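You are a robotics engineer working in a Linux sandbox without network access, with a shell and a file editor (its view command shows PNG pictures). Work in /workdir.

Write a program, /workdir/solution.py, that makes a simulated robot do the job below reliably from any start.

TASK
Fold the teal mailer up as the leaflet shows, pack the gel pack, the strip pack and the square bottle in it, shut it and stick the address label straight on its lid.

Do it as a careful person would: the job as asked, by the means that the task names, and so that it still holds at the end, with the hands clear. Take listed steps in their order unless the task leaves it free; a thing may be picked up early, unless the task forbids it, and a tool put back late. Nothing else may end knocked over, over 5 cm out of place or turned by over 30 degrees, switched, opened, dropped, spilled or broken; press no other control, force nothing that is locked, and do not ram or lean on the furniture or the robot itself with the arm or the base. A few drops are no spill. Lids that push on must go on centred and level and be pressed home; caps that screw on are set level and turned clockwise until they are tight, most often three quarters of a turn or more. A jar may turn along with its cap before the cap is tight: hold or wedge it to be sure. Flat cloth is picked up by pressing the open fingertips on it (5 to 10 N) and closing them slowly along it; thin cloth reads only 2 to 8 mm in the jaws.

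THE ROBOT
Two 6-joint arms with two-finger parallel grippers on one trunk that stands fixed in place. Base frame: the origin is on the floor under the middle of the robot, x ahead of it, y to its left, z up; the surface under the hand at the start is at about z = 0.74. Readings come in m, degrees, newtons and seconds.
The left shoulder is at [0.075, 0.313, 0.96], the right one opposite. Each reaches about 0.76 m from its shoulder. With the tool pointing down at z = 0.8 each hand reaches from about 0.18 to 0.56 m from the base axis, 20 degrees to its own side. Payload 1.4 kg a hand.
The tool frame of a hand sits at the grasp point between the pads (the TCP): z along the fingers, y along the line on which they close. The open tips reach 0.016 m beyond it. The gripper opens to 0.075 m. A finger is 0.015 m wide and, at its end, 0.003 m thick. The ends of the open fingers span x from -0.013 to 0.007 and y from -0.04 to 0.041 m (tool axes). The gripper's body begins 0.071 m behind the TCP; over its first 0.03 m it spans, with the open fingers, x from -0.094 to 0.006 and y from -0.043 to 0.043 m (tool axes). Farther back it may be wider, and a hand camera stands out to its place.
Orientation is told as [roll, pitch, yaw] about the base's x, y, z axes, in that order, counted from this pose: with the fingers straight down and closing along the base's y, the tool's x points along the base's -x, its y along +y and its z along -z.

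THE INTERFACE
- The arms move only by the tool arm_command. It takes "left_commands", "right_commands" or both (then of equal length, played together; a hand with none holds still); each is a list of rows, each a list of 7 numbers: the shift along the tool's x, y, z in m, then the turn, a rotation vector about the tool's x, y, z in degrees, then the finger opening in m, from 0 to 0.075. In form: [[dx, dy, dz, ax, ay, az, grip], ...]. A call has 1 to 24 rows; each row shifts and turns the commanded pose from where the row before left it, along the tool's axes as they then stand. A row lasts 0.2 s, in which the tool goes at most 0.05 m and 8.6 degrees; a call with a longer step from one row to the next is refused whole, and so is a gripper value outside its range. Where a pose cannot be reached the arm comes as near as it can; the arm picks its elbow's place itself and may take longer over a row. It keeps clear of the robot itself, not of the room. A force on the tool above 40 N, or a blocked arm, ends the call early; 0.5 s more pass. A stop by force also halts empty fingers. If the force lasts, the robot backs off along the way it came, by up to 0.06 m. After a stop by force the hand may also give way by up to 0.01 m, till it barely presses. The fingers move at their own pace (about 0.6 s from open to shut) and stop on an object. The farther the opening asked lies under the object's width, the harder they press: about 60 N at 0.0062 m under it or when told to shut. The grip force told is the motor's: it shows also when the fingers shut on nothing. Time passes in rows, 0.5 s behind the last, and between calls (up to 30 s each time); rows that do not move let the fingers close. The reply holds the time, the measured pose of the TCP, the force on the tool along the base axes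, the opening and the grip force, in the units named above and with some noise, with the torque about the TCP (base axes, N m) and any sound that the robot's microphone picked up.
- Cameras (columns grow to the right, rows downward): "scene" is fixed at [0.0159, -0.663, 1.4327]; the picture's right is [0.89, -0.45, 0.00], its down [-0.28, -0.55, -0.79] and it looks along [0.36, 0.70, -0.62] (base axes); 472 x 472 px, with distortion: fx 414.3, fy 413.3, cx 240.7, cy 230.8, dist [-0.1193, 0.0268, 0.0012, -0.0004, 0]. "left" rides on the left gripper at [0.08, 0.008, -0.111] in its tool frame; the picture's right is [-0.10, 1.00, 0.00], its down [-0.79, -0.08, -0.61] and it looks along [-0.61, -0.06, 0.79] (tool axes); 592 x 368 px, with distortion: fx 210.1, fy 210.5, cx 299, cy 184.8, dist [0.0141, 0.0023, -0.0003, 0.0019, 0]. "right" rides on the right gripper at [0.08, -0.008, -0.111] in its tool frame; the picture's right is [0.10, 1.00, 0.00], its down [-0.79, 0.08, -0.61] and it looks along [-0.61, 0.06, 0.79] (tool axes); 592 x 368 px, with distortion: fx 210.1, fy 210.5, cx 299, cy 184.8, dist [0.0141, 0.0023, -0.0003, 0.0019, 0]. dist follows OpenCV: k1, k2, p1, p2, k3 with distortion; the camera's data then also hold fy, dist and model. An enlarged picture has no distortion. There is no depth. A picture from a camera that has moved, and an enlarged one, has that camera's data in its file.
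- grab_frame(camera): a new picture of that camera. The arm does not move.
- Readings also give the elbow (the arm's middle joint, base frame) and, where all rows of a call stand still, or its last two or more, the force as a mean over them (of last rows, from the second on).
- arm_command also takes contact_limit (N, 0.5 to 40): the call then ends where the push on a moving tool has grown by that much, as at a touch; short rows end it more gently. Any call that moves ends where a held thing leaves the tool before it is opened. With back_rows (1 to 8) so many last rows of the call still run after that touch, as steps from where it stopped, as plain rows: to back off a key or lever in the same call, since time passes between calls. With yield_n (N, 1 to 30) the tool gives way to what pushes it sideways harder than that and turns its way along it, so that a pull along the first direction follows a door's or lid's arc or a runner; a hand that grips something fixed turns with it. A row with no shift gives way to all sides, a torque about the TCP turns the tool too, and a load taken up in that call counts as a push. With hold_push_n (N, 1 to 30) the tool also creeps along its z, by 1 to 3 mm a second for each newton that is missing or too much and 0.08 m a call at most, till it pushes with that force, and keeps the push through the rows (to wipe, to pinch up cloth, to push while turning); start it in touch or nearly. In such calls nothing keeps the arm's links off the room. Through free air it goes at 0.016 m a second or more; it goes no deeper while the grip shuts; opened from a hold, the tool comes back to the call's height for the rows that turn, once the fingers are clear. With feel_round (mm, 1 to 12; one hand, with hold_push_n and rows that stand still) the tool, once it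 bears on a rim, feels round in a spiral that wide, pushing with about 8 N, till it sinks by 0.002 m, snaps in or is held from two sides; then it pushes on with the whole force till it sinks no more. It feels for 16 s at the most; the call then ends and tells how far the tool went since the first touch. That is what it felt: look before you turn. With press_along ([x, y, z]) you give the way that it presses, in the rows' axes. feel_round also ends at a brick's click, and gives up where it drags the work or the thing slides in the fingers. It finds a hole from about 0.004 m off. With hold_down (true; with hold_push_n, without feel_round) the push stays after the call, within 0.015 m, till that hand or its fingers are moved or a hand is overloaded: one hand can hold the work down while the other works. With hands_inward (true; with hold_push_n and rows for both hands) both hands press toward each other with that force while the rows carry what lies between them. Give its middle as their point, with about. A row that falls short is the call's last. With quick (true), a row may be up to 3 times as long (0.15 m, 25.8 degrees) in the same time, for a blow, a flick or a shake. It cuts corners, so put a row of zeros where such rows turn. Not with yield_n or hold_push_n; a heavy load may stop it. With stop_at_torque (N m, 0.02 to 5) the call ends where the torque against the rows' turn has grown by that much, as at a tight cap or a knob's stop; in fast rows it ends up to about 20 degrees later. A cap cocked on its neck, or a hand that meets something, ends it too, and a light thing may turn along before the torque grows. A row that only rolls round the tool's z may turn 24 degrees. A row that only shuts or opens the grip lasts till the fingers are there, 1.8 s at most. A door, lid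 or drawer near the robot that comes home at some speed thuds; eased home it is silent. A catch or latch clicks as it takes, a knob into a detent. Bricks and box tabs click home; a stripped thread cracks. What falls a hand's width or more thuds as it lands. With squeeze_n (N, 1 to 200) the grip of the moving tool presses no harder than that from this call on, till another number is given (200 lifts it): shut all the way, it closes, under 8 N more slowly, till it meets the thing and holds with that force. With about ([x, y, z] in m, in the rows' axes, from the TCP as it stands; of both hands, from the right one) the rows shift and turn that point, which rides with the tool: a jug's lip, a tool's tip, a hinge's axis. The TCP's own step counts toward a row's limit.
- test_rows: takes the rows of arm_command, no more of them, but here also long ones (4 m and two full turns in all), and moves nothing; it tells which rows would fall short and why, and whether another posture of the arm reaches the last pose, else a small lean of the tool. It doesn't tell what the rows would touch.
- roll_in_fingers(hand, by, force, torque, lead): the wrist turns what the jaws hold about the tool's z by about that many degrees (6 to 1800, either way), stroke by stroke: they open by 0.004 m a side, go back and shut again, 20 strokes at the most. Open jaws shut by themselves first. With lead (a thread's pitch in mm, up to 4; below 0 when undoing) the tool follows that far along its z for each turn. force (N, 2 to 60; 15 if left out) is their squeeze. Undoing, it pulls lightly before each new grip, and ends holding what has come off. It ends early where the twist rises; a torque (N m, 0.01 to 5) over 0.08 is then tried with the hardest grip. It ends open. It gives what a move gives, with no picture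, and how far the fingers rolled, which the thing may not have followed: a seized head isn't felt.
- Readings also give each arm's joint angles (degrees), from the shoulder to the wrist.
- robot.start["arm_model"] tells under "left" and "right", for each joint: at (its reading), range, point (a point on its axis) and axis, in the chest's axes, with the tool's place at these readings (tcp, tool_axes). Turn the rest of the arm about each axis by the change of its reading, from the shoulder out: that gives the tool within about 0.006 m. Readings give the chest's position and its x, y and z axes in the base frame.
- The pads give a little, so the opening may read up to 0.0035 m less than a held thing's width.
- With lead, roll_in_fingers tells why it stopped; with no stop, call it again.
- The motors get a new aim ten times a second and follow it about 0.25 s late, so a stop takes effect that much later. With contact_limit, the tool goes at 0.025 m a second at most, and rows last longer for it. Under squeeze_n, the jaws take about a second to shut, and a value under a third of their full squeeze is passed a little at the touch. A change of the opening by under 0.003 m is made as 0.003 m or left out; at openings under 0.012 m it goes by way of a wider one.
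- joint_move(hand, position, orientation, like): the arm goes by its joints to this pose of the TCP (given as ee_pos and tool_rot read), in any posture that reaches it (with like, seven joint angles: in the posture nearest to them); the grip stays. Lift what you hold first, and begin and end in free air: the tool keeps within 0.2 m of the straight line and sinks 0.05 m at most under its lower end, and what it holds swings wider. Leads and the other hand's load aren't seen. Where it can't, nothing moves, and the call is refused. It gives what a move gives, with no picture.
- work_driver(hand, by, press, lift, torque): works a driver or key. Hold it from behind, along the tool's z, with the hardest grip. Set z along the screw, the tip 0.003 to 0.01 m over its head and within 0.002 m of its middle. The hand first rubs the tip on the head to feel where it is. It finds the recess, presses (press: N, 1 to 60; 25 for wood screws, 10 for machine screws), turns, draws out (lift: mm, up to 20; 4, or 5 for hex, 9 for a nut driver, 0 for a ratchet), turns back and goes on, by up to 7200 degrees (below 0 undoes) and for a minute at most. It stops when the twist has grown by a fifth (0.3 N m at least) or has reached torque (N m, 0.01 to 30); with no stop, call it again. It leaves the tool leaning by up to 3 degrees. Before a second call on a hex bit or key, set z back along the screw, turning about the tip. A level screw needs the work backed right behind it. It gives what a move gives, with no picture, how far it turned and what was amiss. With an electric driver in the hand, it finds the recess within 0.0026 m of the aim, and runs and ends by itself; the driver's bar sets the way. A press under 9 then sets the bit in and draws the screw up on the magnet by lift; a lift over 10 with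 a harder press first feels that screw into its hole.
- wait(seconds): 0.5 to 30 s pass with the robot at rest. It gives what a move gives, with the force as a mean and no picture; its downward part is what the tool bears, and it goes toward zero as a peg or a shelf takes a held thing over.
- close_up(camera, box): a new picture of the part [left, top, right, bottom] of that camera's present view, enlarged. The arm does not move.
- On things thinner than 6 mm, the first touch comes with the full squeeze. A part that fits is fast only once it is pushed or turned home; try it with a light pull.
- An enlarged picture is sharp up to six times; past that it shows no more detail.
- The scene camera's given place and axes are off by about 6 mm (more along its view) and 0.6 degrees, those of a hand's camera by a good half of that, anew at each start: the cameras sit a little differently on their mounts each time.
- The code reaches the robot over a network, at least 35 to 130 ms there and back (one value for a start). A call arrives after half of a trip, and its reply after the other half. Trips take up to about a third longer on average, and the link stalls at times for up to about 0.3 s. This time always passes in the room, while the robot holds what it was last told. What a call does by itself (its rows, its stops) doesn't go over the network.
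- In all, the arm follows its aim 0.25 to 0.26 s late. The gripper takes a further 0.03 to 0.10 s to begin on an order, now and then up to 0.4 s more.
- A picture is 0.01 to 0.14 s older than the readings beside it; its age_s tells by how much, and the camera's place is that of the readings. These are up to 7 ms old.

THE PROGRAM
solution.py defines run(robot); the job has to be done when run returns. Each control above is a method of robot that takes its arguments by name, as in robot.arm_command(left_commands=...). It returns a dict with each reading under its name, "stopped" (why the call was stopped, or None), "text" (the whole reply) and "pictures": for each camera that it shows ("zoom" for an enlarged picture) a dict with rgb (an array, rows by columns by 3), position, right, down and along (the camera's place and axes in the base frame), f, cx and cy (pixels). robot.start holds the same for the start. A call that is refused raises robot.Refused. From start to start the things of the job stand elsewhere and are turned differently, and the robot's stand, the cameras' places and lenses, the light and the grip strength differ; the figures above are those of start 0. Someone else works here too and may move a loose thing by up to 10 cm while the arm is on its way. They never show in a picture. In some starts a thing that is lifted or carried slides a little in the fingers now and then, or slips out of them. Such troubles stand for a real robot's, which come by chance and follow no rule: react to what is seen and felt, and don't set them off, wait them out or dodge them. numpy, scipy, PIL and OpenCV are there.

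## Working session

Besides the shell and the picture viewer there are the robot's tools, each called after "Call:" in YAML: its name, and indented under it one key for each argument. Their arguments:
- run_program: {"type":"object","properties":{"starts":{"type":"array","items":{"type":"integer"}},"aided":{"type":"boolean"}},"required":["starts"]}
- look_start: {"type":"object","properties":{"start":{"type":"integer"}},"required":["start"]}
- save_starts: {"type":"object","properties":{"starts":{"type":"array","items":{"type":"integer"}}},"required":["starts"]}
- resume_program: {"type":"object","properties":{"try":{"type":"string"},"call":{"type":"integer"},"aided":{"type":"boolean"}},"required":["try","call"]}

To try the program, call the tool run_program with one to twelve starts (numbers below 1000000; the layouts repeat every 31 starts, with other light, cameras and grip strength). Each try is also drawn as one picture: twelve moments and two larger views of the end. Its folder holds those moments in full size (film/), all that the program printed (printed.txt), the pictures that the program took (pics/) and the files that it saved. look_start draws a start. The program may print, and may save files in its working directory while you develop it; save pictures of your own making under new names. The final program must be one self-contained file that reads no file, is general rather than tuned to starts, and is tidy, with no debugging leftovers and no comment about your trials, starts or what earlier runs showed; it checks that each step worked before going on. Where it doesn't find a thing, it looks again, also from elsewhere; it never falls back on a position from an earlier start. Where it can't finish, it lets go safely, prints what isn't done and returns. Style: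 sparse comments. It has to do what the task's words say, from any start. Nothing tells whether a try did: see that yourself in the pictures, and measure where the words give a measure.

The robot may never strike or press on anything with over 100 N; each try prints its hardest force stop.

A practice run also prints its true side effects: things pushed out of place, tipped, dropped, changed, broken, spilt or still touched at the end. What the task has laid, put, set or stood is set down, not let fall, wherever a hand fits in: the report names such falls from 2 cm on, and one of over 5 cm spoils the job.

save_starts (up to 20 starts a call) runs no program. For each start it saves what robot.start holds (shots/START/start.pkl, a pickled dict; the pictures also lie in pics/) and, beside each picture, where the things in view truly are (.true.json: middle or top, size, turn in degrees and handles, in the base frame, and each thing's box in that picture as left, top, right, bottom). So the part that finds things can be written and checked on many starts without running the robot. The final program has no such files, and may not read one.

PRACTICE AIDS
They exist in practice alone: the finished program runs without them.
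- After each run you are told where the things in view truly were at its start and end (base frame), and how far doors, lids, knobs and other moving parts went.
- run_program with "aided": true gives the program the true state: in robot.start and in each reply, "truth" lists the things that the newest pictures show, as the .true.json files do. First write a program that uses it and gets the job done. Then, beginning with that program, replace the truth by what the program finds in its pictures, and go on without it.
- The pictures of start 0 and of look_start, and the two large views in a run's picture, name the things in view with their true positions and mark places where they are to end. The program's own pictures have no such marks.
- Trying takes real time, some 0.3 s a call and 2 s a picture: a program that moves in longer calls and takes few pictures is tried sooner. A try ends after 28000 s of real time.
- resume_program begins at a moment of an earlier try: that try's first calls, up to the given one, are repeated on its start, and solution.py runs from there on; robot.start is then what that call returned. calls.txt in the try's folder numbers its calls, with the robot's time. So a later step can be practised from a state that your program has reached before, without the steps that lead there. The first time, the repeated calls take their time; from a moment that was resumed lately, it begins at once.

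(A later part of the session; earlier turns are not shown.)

```bash
cd /workdir; wc -l src/*.py; cat exp/e52.py; ls runs | tail -20
```

```text
    92 src/a_geom.py
   221 src/b_arm.py
    75 src/c_model.py
   122 src/c_room.py
   299 src/d_sight.py
   142 src/d_things.py
   222 src/e_job.py
   551 src/f_fold.py
   176 src/g_lid.py
   215 src/h_pack.py
   262 src/j_label.py
  2377 total
def experiment(job):
    job.survey()
    save(job, 'cal')
    for name in sorted(SLOTS, key=lambda n: np.hypot(job.places[n][0, 3] - 60, job.places[n][1, 3] - 400)): job.set_aside(name)
    job.park(job.left)
    save(job, 'clear')
    job.fold_front()
    save(job, 'front')
    job.fold_back()
    save(job, 'back')
    job.fold_sides()
    job.fill()
    save(job, 'packed')
    job.close()
    job.park(job.right); job.park(job.left)
    snap(job, 'shut', ('scene', 'left', 'right'))
    save(job, 'shut')
    job.stick_label()
    job.park(job.left)
    snap(job, 'end', ('scene',))
084_start9
085_start9
086_start9
087_start9
088_start5
089_start0
089_start12
089_start29
090_start0
090_start12
090_start16
090_start18
090_start20
090_start23
090_start29
090_start3
090_start30
090_start4
090_start6
090_start7
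```

```bash
cd /workdir; cat src/f_fold.py
```

```text
# ---------------------------------------------------------------- folding

def family(name):
    """A panel and all that hangs on it."""
    return [name] + [n for child in CREASES if PANELS[child][0] == name for n in family(child)]


def side_parts(s):
    return family(('outer', s)) + [('front ear', s), ('back ear', s)]


class Pinch:
    """Where the fingertips hold a panel: this far along its crease and from it, slanting toward the crease's end."""

    def __init__(self, name, flip, along, radius, slant):
        _, at, out, _ = PANELS[name]
        side = abs(np.cross(out, Z))
        z = -out * cos(slant) - side * sin(slant)
        self.name, self.flip, self.along, self.radius, self.slant = name, flip, along, radius, slant
        double = name[0] == 'outer'
        self.local = pose(at + side * along + out * radius + double * 3.3 * Z, np.c_[np.cross(flip * Z, z), flip * Z, z])
        self.touch = side_parts(name[1]) if double else family(name)

    def aim(self, place, folds, grip=0, press=0, back=0):
        T = backed(place @ frames(folds)[self.name] @ self.local, back)
        return Aim(T, grip, -Z * press, {**folds, 'place': place}, () if grip else self.touch)

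    def seen(self, sight, T):
        """The pinch that a hand at T really has."""
        parent, at, out, _ = PANELS[self.name]
        side = abs(np.cross(out, Z))
        T = inv(sight.place @ frames(sight.folds)[parent]) @ T
        p = T[:3, 3] - at
        return Pinch(self.name, self.flip, p @ side, np.hypot(p @ out, p[2]), -np.degrees(np.arcsin(T[:3, 2] @ side)))


def tipped(place, angle):
    """The mailer tipped up about its front crease."""
    return place @ about(vec(0, -54, 0), X * angle)


class Folder(Mover):
    EAR_STANCES = {-1: (28, 0, 160, 0, 150), 1: (38, 0, 180, 0, 145)}
    # The inner fingertip's x and z, the hand's roll and opening, and the folds of the outer wall and the rest.
    ROLL = np.array([(234, 12, 38, 0, 0, 0), (205, 10, 42, 0, 8, 4), (196, 30, 42, 0, 16, 12), (164, 50, 36, 0, 35, 25),
                     (130, 70, 32, 42, 58, 25), (98, 81, 29, 68, 88, 20), (73, 78, 26, 66, 90, 60),
                     (52, 68, 20, 62, 90, 85), (54, 48, 12, 55, 90, 110), (62, 30, 4, 44, 90, 135),
                     (70, 19, 0, 35, 90, 150), (87, 38, 0, 16, 90, 178)], float)
    ROLL_AGAIN = np.vstack([ROLL[:4], [(130, 84, 38, 75, 50, 115), (95, 84, 38, 75, 60, 115), (66, 82, 38, 62, 80, 115),
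                                       (57, 76, 34, 53, 90, 115), (57, 50, 16, 46, 90, 120)], ROLL[9:]])
    grip, misfit = None, np.eye(4)

    def arm_at(self, s):
        return self.right if s > 0 else self.left

    def covering(self, shots):
        """The place, roughly, at which the mailer best covers the teal in the pictures."""
        place, folds = self.sight.place, self.sight.folds
        offset = climb(lambda d: sum(shot.overlap(place @ flat(*d * (6, 6, 3), 0), folds) for shot in shots), 3, (4, 2, 1))
        return place @ flat(*offset * (6, 6, 3), 0)

    def look(self, *arms, moved=0):
        """Fits the mailer to new pictures; searches for it where it doesn't lie as expected."""
        sight, best = self.sight, (-1,)
        if moved:
            sight.expect_place(sight.place, moved)
        before = sight.x.copy(), sight.P.copy()
        for _ in range(3):
            shots = [sight.zoom('scene', np.vstack(list(self.card({}).values())), 8 + moved / 2)]
            shots += [sight.shoot(arm.name) for arm in arms]
            share = sight.fit(shots, [r for r in (30, 24, 18) if r < 2 * moved] + [14, 10, 6, 4, 3])
            best = max(best, (share, sight.x.copy(), sight.P.copy()), key=lambda fit: fit[0])
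            place = self.covering(shots)
            change = inv(sight.place) @ place
            log('look', share, change[:2, 3], err(self))
            if np.linalg.norm([*change[:2, 3], 2 * bearing(change[:, 0])]) < (17.9 if share > 0.4 else 5):
                break
            sight.keep(*before)
            sight.expect_place(place, 12)
            moved = max(moved, 12)
        sight.keep(*best[1:])
        return best[0]

    def let_go(self, arm, width=36, back=45):
        self.go(arm, Aim(arm.goal, arm.grip), Aim(arm.goal, width), rest=2)
        self.go(arm, in_reach(arm, backed(arm.goal, back)))

    def follow(self, arm, aim_at, stops, effort, most):
        """Goes through the stops against a crease, each time with as much more effort as the last step lacked.

        The aims' pushes are those for each newton of effort along the way.
        """
        for stop in stops:
            aim = aim_at(stop)
            ahead = unit((aim.T - aim_at(stop - 1).T)[:3, 3])
            aim.push *= effort
            self.go(arm, aim, speed=90)
            lag = (arm.goal - arm.at)[:3, 3] @ ahead
            effort = float(np.clip(effort + 0.9 * arm.stiffness(ahead) * lag, 0.5, most))
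            if stop == stops[-1]: log('follow', stop, lag, effort, state(self, arm))
        return effort

    def steer(self, arm, aim_at, stops, effort, most, sure=True):
        """Goes through the stops against a crease, with as much push as it takes to get to each.

        The aims' pushes give the way in which the effort is expected.
        """
        aside = np.zeros(3)
        for stop in stops:
            for attempt in range(7):
                aim = aim_at(stop)
                ahead = unit(aim.push)
                aim.push = ahead * effort + aside
                self.go(arm, aim, speed=70)
                lag = (aim_at(stop).T - arm.at)[:3, 3]
                more, behind = 0.8 * arm.push_for(lag), lag @ ahead
                effort = float(np.clip(effort + more @ ahead + 0.3 * attempt * (behind > 3), 0, most))
                aside += more - ahead * (more @ ahead)
                aside *= min(1, most / 2 / (np.linalg.norm(aside) + 1e-9))
                if behind < 3.5 and np.linalg.norm(lag - behind * ahead) < 4:
                    break
            log('steer', stop, attempt, self.sight.place[:3, :3].T @ lag, effort, self.sight.place[:3, :3].T @ aside)
            if behind > 7 and sure:
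                raise Failure('a crease does not give')
            aside /= 2
        return effort

    def pry_pose(self, flip, x, pitch, roll, shift=0, rise=0):
        """Open fingers, one tip at the front wall's edge and one on the floor; a roll below 0 lifts the second."""
        R = turn(X * -roll) @ turn(Y * pitch) @ turn(Z * 90 * (1 - flip)) @ DOWN
        across = turn(X * -roll) @ Y * 37.5
        edge = vec(x, shift - 111.3, rise)
        return self.sight.place @ pose(edge + (across if roll < -2.3 else vec(0, 75, 3) - across), R)

    def pry_front(self, clear=245):
        """Catches the front wall's edge with one fingertip and levers it up about the other, which holds the floor down."""
        def prying(side, flip, half, x, pitch, roll):
            return [{self.arm_at(side): Aim(self.pry_pose(flip, half * x, pitch, *where), 75, -Z * press, touch=family('front'))}
                    for where, press in (((-8, -10, 35), 0), ((0,), 20), ((roll,), 20))]

        side, flip, half, x, pitch, most = self.plan(prying, (45, 0, 28), (22, 22, 8), SIGNS[3])
        arm = self.arm_at(side)

        def at(*where):
            return self.pry_pose(flip, half * x, pitch, *where)

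        def pressing(roll, grip, drive=6, press=25, share=1.0):
            T = about(apply(level, Y * flip * 37.5), self.way(-X) * (roll + 2.3)) @ level
            return Aim(T, grip, self.way((0, drive, -press)), twist=np.cross(T[:3, 1] * flip * 39, -Z * press * share))

        self.travel(arm, Aim(at(-8, -10, 35), 75), rest=1)
        self.look(arm, moved=6)
        self.go(arm, at(-8, -10, 10), Aim(at(-8, -10), 75, -Z * 2), Aim(at(-8, 7), 75, self.way((0, 1, -2))), speed=30, rest=1)
        cramped = clear - apply(self.sight.place, Y * -111)[0]
        if cramped > 15:
            self.go(arm, Aim(at(-8, cramped + 10), 75, self.way((0, 1, -2))), at(-8, cramped, 40), speed=40)
            self.sight.expect_place(self.sight.place @ pose(Y * (cramped + 8)), 1)
            return self.look(arm, moved=16)
        shift = (arm.at - at(-8))[:3, 3] @ self.way(Y)
        self.go(arm, Aim(at(-2.3, shift), 75, self.way((0, 1.5, -16))), speed=30, rest=2)
        level, reached = arm.at, 0
        self.go(arm, pressing(-2.3, 75, share=0.9), rest=1)
        self.go(arm, pressing(-2.3, 0, share=0.9), rest=3, squeeze_n=11)
        for roll, press in ((3, 25), (8, 24), (14, 22), (20, 22), (most, 22)):
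            if self.go(arm, pressing(roll, 0, press=press), spin=20, again=0)['stopped'] or arm.width < 50:
                break
            reached = roll
        log('pry', reached, arm.width)
        self.go(arm, Aim(pressing(reached, 0).T, 75, -Z * 12), rest=3, squeeze_n=200)
        self.go(arm, pressing(reached, 0).T, at(0, -5, 45))
        front = self.sight.folds['front']
        self.sight.expect('front', max(front, 0.5 * (front + 1.2 * reached - 8)), 5)
        self.sight.expect_place(self.sight.place @ pose(Y * max(0, shift)), 1)
        self.look(arm, moved=8)

    def front_aims(self, flip, along, slant):
        """Steep open fingers come down before the raised front wall, move on till its edge touches them, and shut."""
        place, front = self.sight.place, self.sight.folds['front']
        steep = max(front, min(front + 35, 65))
        depth = min(27, (57.3 * sin(front) - 5 * cos(steep) - 6 * abs(sin(slant))) / sin(steep))
        pinch = Pinch('front', flip, along, 57.3 - depth, slant)
        shut = shifted(pinch.aim(place, {'front': steep}).T,
                       57.3 * self.way((0, cos(steep) - cos(front), sin(front) - sin(steep))))
        wide = shifted(shut, 17 * self.way((0, sin(steep), cos(steep))))
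        before = shifted(wide, self.way(-Y) * 12)
        return pinch, steep, [Aim(T, grip, touch=family('front')) for T, grip in (
            (backed(before, 45), 38), (before, 38), (shifted(wide, self.way(Y) * 3), 38), (shut, 0))]

    def take_front(self, arm, *stance):
        pinch, steep, aims = self.front_aims(*stance)
        self.travel(arm, aims[0])
        self.go(arm, *aims[1:], speed=50, rest=3)
        self.go(arm, pinch.aim(self.sight.place, {'front': steep}, press=6), speed=50, rest=2)
        log('front taken', steep, pinch.radius, arm.width)
        if not 1 < arm.width < 4.5:
            self.let_go(arm)
            return None
        return pinch, steep

    def carrying(self, pinch, there, angles, press, count):
        """Aims that slide the mailer to a place while the front wall's fold goes from one angle to another."""
        return [pinch.aim(blend(self.sight.place, there, t), {'front': np.interp(t, (0, 1), angles)}, press=press)
                for t in np.linspace(0, 1, count)]

    def cranking(self, flip, along, slant, *there):
        pinch = Pinch('front', flip, along, 33, slant)
        aims = [pinch.aim(flat(*there), {'front': front}, press=press) for front, press in ((60, 0), (100, 8), (156, 16))]
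        aims[-1].T = shifted(aims[-1].T, Z * 12)
        return [{self.left: aim} for aim in aims]

    def bring_front(self, goal):
        """Takes the front wall with either hand, bends it up and slides the mailer toward this place."""
        def bringing(side, flip, half, along, slant, *there):
            pinch, steep, aims = self.front_aims(flip, half * along, slant)
            aims = aims[:3:2] + self.carrying(pinch, flat(*there), (steep, 90), 7, 4) + [pinch.aim(flat(*there), {'front': 62})]
            return [{self.arm_at(side): aim} for aim in aims]

        side, flip, half, along, slant, *there = self.plan(bringing, (42, 0, *goal), (20, 25, 60, 120, 70), SIGNS[3])
        arm, there = self.arm_at(side), flat(*there)
        taken = self.take_front(arm, flip, half * along, slant)
        if taken:
            pinch, steep = taken
            self.go(arm, *self.carrying(pinch, there, (steep, 90), 7, 9), speed=100, rest=1)
            self.go(arm, *[pinch.aim(there, {'front': a}, press=4) for a in (75, 62)])
            self.let_go(arm)
            self.sight.expect_place(there, 6)
            self.sight.expect('front', 50, 8)
        self.park(arm)
        self.look(self.left, self.right, moved=14)

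    def crank_front(self):
        """Folds the front wall so far over that it springs back to upright."""
        arm = self.left

        def cranking(flip, along, slant, *there):
            return [{arm: aim} for aim in self.front_aims(flip, along, slant)[2][:3:2]] + self.cranking(flip, along, slant, *there)

        start = self.sight.place
        flip, along, slant, *there = self.plan(cranking, (-38, -8, *start[:2, 3], bearing(start[:, 0])), (18, 15, 50, 60, 25),
                                               SIGNS[1])
        taken, there = self.take_front(arm, flip, along, slant), flat(*there)
        if taken:
            pinch, steep = taken
            self.go(arm, *self.carrying(pinch, there, (steep, 70), 3, 4), rest=1)
            self.sight.expect_place(there, 6)
            self.go(arm, *[pinch.aim(there, {'front': a}, press=8 + max(0, a - 110) / 5) for a in np.linspace(80, 156, 9)], rest=1)
            snap(self, 'over', arm=arm)
            self.robot.wait(seconds=30)
            self.go(arm, *[pinch.aim(there, {'front': a}, press=(a - 80) / 6) for a in range(145, 84, -10)])
            self.let_go(arm)
            self.sight.expect('front', 85, 8)
            for s in (1, -1):
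                self.sight.expect(('front ear', s), -28, 8)
        self.park(arm)
        self.look(self.left, self.right, moved=8)

    def fold_front(self):
        goal = self.plan(self.cranking, (-38, -8, max(self.edge + 80, 400), -40, -45), (18, 15, 80, 100, 35), SIGNS[1])[3:]
        for attempt in itertools.count():
            place, front = self.sight.place, self.sight.folds['front']
            if front > 75:
                return
            if attempt > 14:
                raise Failure('the front wall does not stay up')
            try:
                if front < max(12, 20 - attempt):
                    self.pry_front()
                elif front < 38 or np.linalg.norm(place[:2, 3] - goal[:2]) > 50 or abs(wrap(bearing(place[:, 0]) - goal[2])) > 20:
                    self.bring_front(goal)
                else:
                    self.crank_front()
            except NoRoom:
                self.pry_front(min(300, apply(place, Y * -111)[0] + 20))

    def fold_back(self):
        """One hand lifts the mailer by its front wall; the other takes the lid and folds the back wall with it."""
        left, right, start, front = self.left, self.right, self.sight.place, self.sight.folds['front']

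        def stages(flip, along, slant, lid_slant, *there):
            wall, lid, place = Pinch('front', flip, along, 30, slant), Pinch('lid', -1, -72, 28, lid_slant), flat(*there)
            raised = tipped(shifted(place, Z * 35), 22)
            return wall, lid, [
                {right: wall.aim(start, {'front': front}, 40)},
                {right: wall.aim(raised, {'front': 52}), left: lid.aim(raised, {'front': 52}, 60)},
                {right: Aim(self.rest_pose(right), 0), left: lid.aim(place, {'back': 132, 'lid': -6}, press=10)},
                {left: lid.aim(raised, {'front': 52}, 60, back=85)}]

        def lifting(*values):
            return stages(*values)[2]

        def holding(side, x, y, yaw, lean, toward):
            held = Aim(place @ hand((x, y, 3), side + yaw, lean, toward), 0, -Z * 15)
            return [{right: held, left: lid.aim(place, {'back': back})} for back in (45, 95)]

        values = self.plan(lifting, (45, 10, -62, *start[:2, 3], bearing(start[:, 0])), (30, 25, 12, 50, 60, 25),
                           SIGNS[1])
        (wall, lid, scenes), place = stages(*values), flat(*values[-3:])
        held = holding(*self.plan(holding, (40, 10, 0, 28, 90), (30, 15, 30, 8, 40), ((0,), (180,))))[0][right]
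        raised = shifted(place, Z * 35)
        self.travel(right, wall.aim(start, {'front': front}, 40, back=50), scenes[0][right])
        self.go(right, wall.aim(start, {'front': front}), rest=3)
        self.go(right, wall.aim(shifted(start, Z * 15), {'front': 55}), wall.aim(raised, {'front': 45}),
                wall.aim(raised, {'front': 30}), rest=4, speed=100)
        self.sight.expect_place(place, 5)
        shots = [self.sight.zoom('scene', np.vstack(list(self.card(scenes[1][left].folds).values())), 30),
                 self.sight.shoot('left')]
        tilt = max(range(0, 46, 2), key=lambda t: sum(shot.overlap(tipped(raised, t), {'front': 30 + t}) for shot in shots))
        taking = lid.aim(tipped(raised, tilt), {}, 60)
        self.things['shown'] = np.vstack(list(self.card(taking.folds).values()))
        self.travel(left, Aim(backed(taking.T, 85), 60))
        del self.things['shown']
        self.go(left, taking, Aim(taking.T, 0), rest=3, speed=100)
        self.body.move({right: [wall.aim(tipped(place, 16), {'front': front})],
                        left: [lid.aim(tipped(place, 16), {})]}, speed=80, rest=1)
        self.let_go(right)
        self.travel(right, Aim(backed(held.T, 60), 0))
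        snap(self, 'down', ('scene',), arm=left)
        self.body.move({right: [Aim(shifted(held.T, Z * 20), 0), Aim(held.T, 0, -Z * 4), held],
                        left: [lid.aim(tipped(place, 16), {})] + [lid.aim(place, {'back': 40})] * 2}, speed=80)
        snap(self, 'held', ('scene',), arm=left)

        def folding(back, steep=False):
            aim = lid.aim(place, {'back': back, 'lid': min(0, (115 - back) / 3)})
            slope = max(160, back + 20) if steep else back
            aim.push = self.way((0, -sin(slope), cos(slope))) / cos(slope - back)
            return aim

        effort = self.follow(left, folding, (58, 76, 92), 2, 9)
        self.follow(left, lambda back: folding(back, True), (92,), effort, 9)
        self.sight.expect('back', 90, 5)
        self.go(right, Aim(right.goal, 0), backed(right.goal, 70))
        self.park(right)
        self.follow(left, lambda back: folding(back, True), (108, 122, 134, 134), effort, 11)
        snap(self, 'over', ('scene',), arm=left)
        self.robot.wait(seconds=15)
        self.go(left, *[lid.aim(place, {'back': back}, press=8) for back in range(120, 89, -10)], rest=1)
        self.sight.expect('back', 88, 6)
        self.sight.expect('lid', 0, 5)
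        self.look(right, moved=12)
        self.grip = lid.seen(self.sight, left.at)
        log('pinch', self.grip.along, self.grip.radius, self.grip.slant)

    def holding(self, place, press=12, lift=0, back=90):
        """The hand that holds the lid or a finished side wall presses the mailer on the table."""
        folds = {'back': back, 'lid': 0} if self.grip.name == 'lid' else {self.grip.name: 90}
        aim = self.grip.aim(shifted(place @ self.misfit, Z * lift), folds)
        aim.push = -press * place[:3, :3] @ (0, cos(back), sin(back))
        return aim

    def ear_aim(self, place, s, t, angle, lean, yaw, toward, last_yaw, last_toward):
        wall, share = 'back' if t > 0 else 'front', np.clip(angle / 160, 0, 1)
        spoke, ahead = (vec(cos(a), -t * sin(a), 0) for a in (angle, angle + 90))
        leaning = about(vec(0, t * 54, HALF), X * t * (self.sight.folds[wall] - 90))
        p = vec(95, t * 54, 22) + (36 + max(0, -angle) / 4) * spoke - 7 * ahead
        p[1] = apply(leaning, p)[1]
        T = place @ sided(s, hand(p, yaw + share * (last_yaw - yaw), lean, toward + share * (last_toward - toward)))
        name = wall + ' ear', s
        return Aim(T, 0, place[:3, :3] @ (ahead * (s, 1, 1)), {name: max(-28, angle)}, (name, wall) if angle > -40 else ())

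    def ear_scenes(self, place, s, t, *stance):
        aims = [self.ear_aim(place, s, t, angle, *stance) for angle in (-52, 30, 100, 155)]
        return [{self.arm_at(s): aim} for aim in [Aim(backed(aims[0].T, 45), 0, folds=aims[0].folds)] + aims]

    def fold_ear(self, s, t):
        arm, place = self.arm_at(s), self.sight.place

        def sweeping(*stance):
            return self.ear_scenes(place, s, t, *stance)

        stance = self.plan(sweeping, self.EAR_STANCES[t], (14, 40, 40, 40, 40))
        scenes = sweeping(*stance)
        self.travel(arm, scenes[0][arm], Aim(scenes[1][arm].T, 0))
        effort = 1
        self.follow(arm, lambda angle: self.ear_aim(place, s, t, angle, *stance), (-10, 25, 60, 95, 125, 150, 150), effort, 5)
        snap(self, 'ear', (arm.name,), arm=arm)
        self.robot.wait(seconds=5)
        back = [self.ear_aim(place, s, t, angle, *stance).T for angle in (125, 95, 65)]
        self.go(arm, *back, backed(back[-1], 50))
        self.sight.expect(('back ear' if t > 0 else 'front ear', s), 85, 10)
        snap(self, 'ear', (arm.name,), arm=arm)

    def right_front(self, s):
        """Pushes the front wall upright, so that its ear lies low enough for the side wall to close over it."""
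        arm, place = self.arm_at(s), self.sight.place

        def pushing(x, yaw, lean, toward):
            return [{arm: Aim(place @ sided(s, hand((x, y, z), yaw, lean, toward)), 0, self.way((0, push, 0)), touch=touch)}
                    for y, z, push, touch in ((-80, 85, 0, ()), (-80, 38, 0, ()), (-57, 38, 2, ('front', ('front ear', s))))]

        above, before, pushed = (scene[arm] for scene in self.plan_scenes(pushing, (70, 0, 15, 130), (20, 40, 15, 50)))
        self.travel(arm, above, before)
        self.go(arm, pushed, speed=60, rest=3)
        snap(self, 'pushed', (arm.name,), arm=arm)
        self.go(arm, before, above)
        snap(self, 'left', (arm.name,), arm=arm)

    def side_aim(self, place, s, stage, y, pitch, table=ROLL):
        x, z, roll, grip, outer, rest = (np.interp(stage, 10 * np.arange(len(table)), column) for column in table.T)
        R = turn(Y * roll) @ turn(X * pitch * min(1, stage / 40)) @ turn(Z * 90) @ DOWN
        T = place @ sided(s, pose(vec(x, y, z) + turn(Y * roll) @ X * grip / 2, R))
        push = vec(-s, 0, 0) if stage < 65 else vec(-s / 2, 0, -1) if stage < 75 else -Z
        return Aim(T, grip, place[:3, :3] @ push, {('outer', s): outer, ('top', s): rest / 2, ('inner', s): rest / 2},
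                   side_parts(s))

    def side_scenes(self, place, s, *stance):
        return [{self.arm_at(s): self.side_aim(place, s, stage, *stance)} for stage in (0, 40, 70, 110)]

    def roll_side(self, s):
        arm, holder, place, table = self.arm_at(s), self.arm_at(-s), self.sight.place, self.ROLL

        def rolling(*stance):
            return self.side_scenes(place, s, *stance)

        def aim_at(stage):
            return self.side_aim(self.sight.place, s, stage, *stance, table)

        stance = self.plan(rolling, (0, 30), (12, 15))
        self.travel(arm, Aim(shifted(aim_at(0).T, Z * 30), 0), aim_at(0).T)
        self.go(holder, self.holding(place, 0, 55 if self.grip.name == 'lid' else 35), rest=1)
        self.go(arm, aim_at(10).T, speed=80)
        self.go(holder, self.holding(place, 0), self.holding(place))
        for name, angle in (('outer', 6), ('top', 4), ('inner', 4)):
            self.sight.expect((name, s), angle, 3)
        self.steady(holder)
        snap(self, 'under', (arm.name,), arm=arm)
        effort = self.follow(arm, aim_at, (20, 30, 40), 1.5, 8)
        for _ in range(3):
            effort = self.steer(arm, aim_at, (50, 60, 70), effort, 10, sure=False)
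            if arm.lag < 9:
                self.follow(arm, aim_at, (80, 90, 100), min(effort, 4), 4)
            snap(self, 'rolled', (arm.name,), arm=arm)
            if arm.lag < 12 and self.latch_side(arm, s, aim_at(100).T, aim_at(110).T, stance[1]):
                return
            table, effort = self.ROLL_AGAIN, 2
            self.go(arm, Aim(arm.at, 50), Aim(shifted(arm.at, Z * (TABLE + 95 - arm.at[2, 3])), 50), squeeze_n=200)
            self.go(arm, Aim(shifted(aim_at(40).T, Z * 45), 75), Aim(aim_at(40).T, 75))
        raise Failure('a side wall does not click home')

    def latch_side(self, arm, s, low, high, pitch):
        """Narrows the double wall, rising so that its tabs ride over the floor, and strokes them down into their slots."""
        clicks = self.body.clicks
        self.go(arm, Aim(low, 35))
        for squeeze in (24, 16, 35, 20):
            self.go(arm, Aim(high, 14), speed=14, rest=1)
            self.go(arm, Aim(high, 17.5), Aim(shifted(high, -Z * 18), 17.5, -Z * 2), speed=30)
            self.go(arm, Aim(arm.goal, 0, -Z * 3), Aim(shifted(high, -Z * 24), 0, -Z * 6), speed=6, rest=2, squeeze_n=squeeze)
            snap(self, 'shut', (arm.name,), arm=arm)
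            for push in (8, 14):
                if arm.at[2, 3] > TABLE + 11 and self.body.clicks < clicks + 2:
                    self.go(arm, Aim(arm.at, 0, -Z * push), rest=2, squeeze_n=3.5)
            self.go(arm, Aim(arm.at, 14), rest=2, squeeze_n=200)
            snap(self, 'open', (arm.name,), arm=arm)
            if self.body.clicks > clicks:
                break
        self.go(arm, Aim(arm.at, 36), rest=1)
        x = abs(apply(inv(self.sight.place), arm.at[:3, 3])[0]) - 2
        top = self.sight.place @ sided(s, pose((x, 0, 62), turn(X * pitch) @ turn(Z * 90) @ DOWN))
        self.go(arm, Aim(shifted(top, Z * 20), 36))
        if self.body.clicks < clicks + 2:
            self.go(arm, Aim(shifted(top, Z * 20), 0), rest=2)
            self.go(arm, shifted(top, Z * 5), top, speed=25)
            for push in (3, 7, 11, 15):
                if self.body.clicks < clicks + 2 and arm.at[2, 3] > TABLE + 50:
                    self.go(arm, Aim(top, 0, -Z * push), rest=2)
                    log('press', push, self.body.clicks - clicks, state(self, arm))
            self.go(arm, top, shifted(top, Z * 20))
        snap(self, 'pressed', (arm.name,), arm=arm)
        return self.body.clicks > clicks

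    def take_side(self, s):
        arm, place = self.arm_at(s), self.sight.place

        def taking(along, slant):
            pinch = Pinch(('outer', s), 1, along, 32, slant)
            return [{arm: pinch.aim(place, {('outer', s): 90}, 36, back=back)} for back in (45, 0)]

        along, slant = self.plan(taking, (-5, -25), (15, 20))
        self.travel(arm, *[scene[arm] for scene in taking(along, slant)])
        self.grip, self.misfit = Pinch(('outer', s), 1, along, 32, slant), np.eye(4)
        self.go(arm, self.holding(place, 0), self.holding(place, 0), rest=2)
        self.go(arm, self.holding(place))
        snap(self, 'taken', (arm.name,), arm=arm)

    def carry(self, holder, place, back=90, rounds=1):
        start = self.sight.place
        change = inv(start) @ place
        if np.linalg.norm(change[:2, 3]) > 8 or abs(bearing(change[:, 0])) > 3:
            self.go(holder, *[self.holding(blend(start, place, t), 0, 6) for t in np.linspace(0, 1, 6)], rest=1)
            self.go(holder, self.holding(place, 2), self.holding(place))
            self.sight.expect_place(place, 8)
        self.steady(holder, back, rounds)

    def steady(self, holder, back=90, rounds=5):
        """Looks how the held mailer stands, and takes the kink out of back wall and lid."""
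        by_lid = self.grip.name == 'lid'
        for left in range(rounds, 0, -1):
            held = self.sight.place @ self.misfit
            self.go(holder, self.holding(self.sight.place, back=back), rest=1)
            self.sight.expect('back', back - 5 * by_lid, 7 if by_lid else 2)
            self.sight.expect('lid', 4, 7)
            self.look(self.other(holder), moved=7)
            self.misfit = inv(self.sight.place) @ held
            kink = 58 * (cos(self.sight.folds['back']) - cos(back)) * by_lid
            if abs(kink) < 3 or left == 1:
                break
            self.misfit = self.misfit @ pose(-Y * np.clip(kink, -10, 10))

    def fold_side(self, s):
        arm, holder = self.arm_at(s), self.arm_at(-s)
        leaning = 80 if self.grip.name == 'lid' else 90

        def tucking(*there):
            return [{**scene, holder: self.holding(flat(*there), back=leaning)} for t in (-1, 1)
                    for scene in self.ear_scenes(flat(*there), s, t, *self.EAR_STANCES[t])[1::3]]

        def rolling(pitch, *there):
            return [{**scene, holder: self.holding(flat(*there))} for scene in self.side_scenes(flat(*there), s, 0, pitch)[::3]]

        there = self.plan(tucking, (max(self.edge + 85, 360), -10 * s, -90 + 15 * s), (50, 140, 25))
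        self.carry(holder, flat(*there), leaning, 3)
        self.fold_ear(s, -1)
        self.steady(holder, leaning, 3)
        self.fold_ear(s, 1)
        self.steady(holder, rounds=2)
        self.right_front(s)
        save(self, f'ears{s}')
        there = self.plan(rolling, (30, *there), (15, 60, 160, 25))[1:]
        if np.linalg.norm(there[:2] - self.sight.place[:2, 3]) > 25:
            self.park(arm)
        self.carry(holder, flat(*there))
        self.roll_side(s)
        for name in side_parts(s):
            self.sight.expect(name, {'top': 82, 'inner': 98}.get(name[0], 90), 1)
        self.sight.expect('front', 88, 2)

    def fold_sides(self):
        self.fold_side(1)
        self.take_side(1)
        self.let_go(self.left, 40, 85)
        self.park(self.left)
        save(self, 'right')
        self.fold_side(-1)
        self.sight.expect('front', 90, 1)
        self.park(self.left)

    def set_tray(self, place):
        """The right hand, which holds a side wall, sets the mailer in a place and leaves it."""
        self.carry(self.right, place)
        self.let_go(self.right, 30, 50)
        self.park(self.right)
        self.look(self.left, self.right, moved=6)
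```

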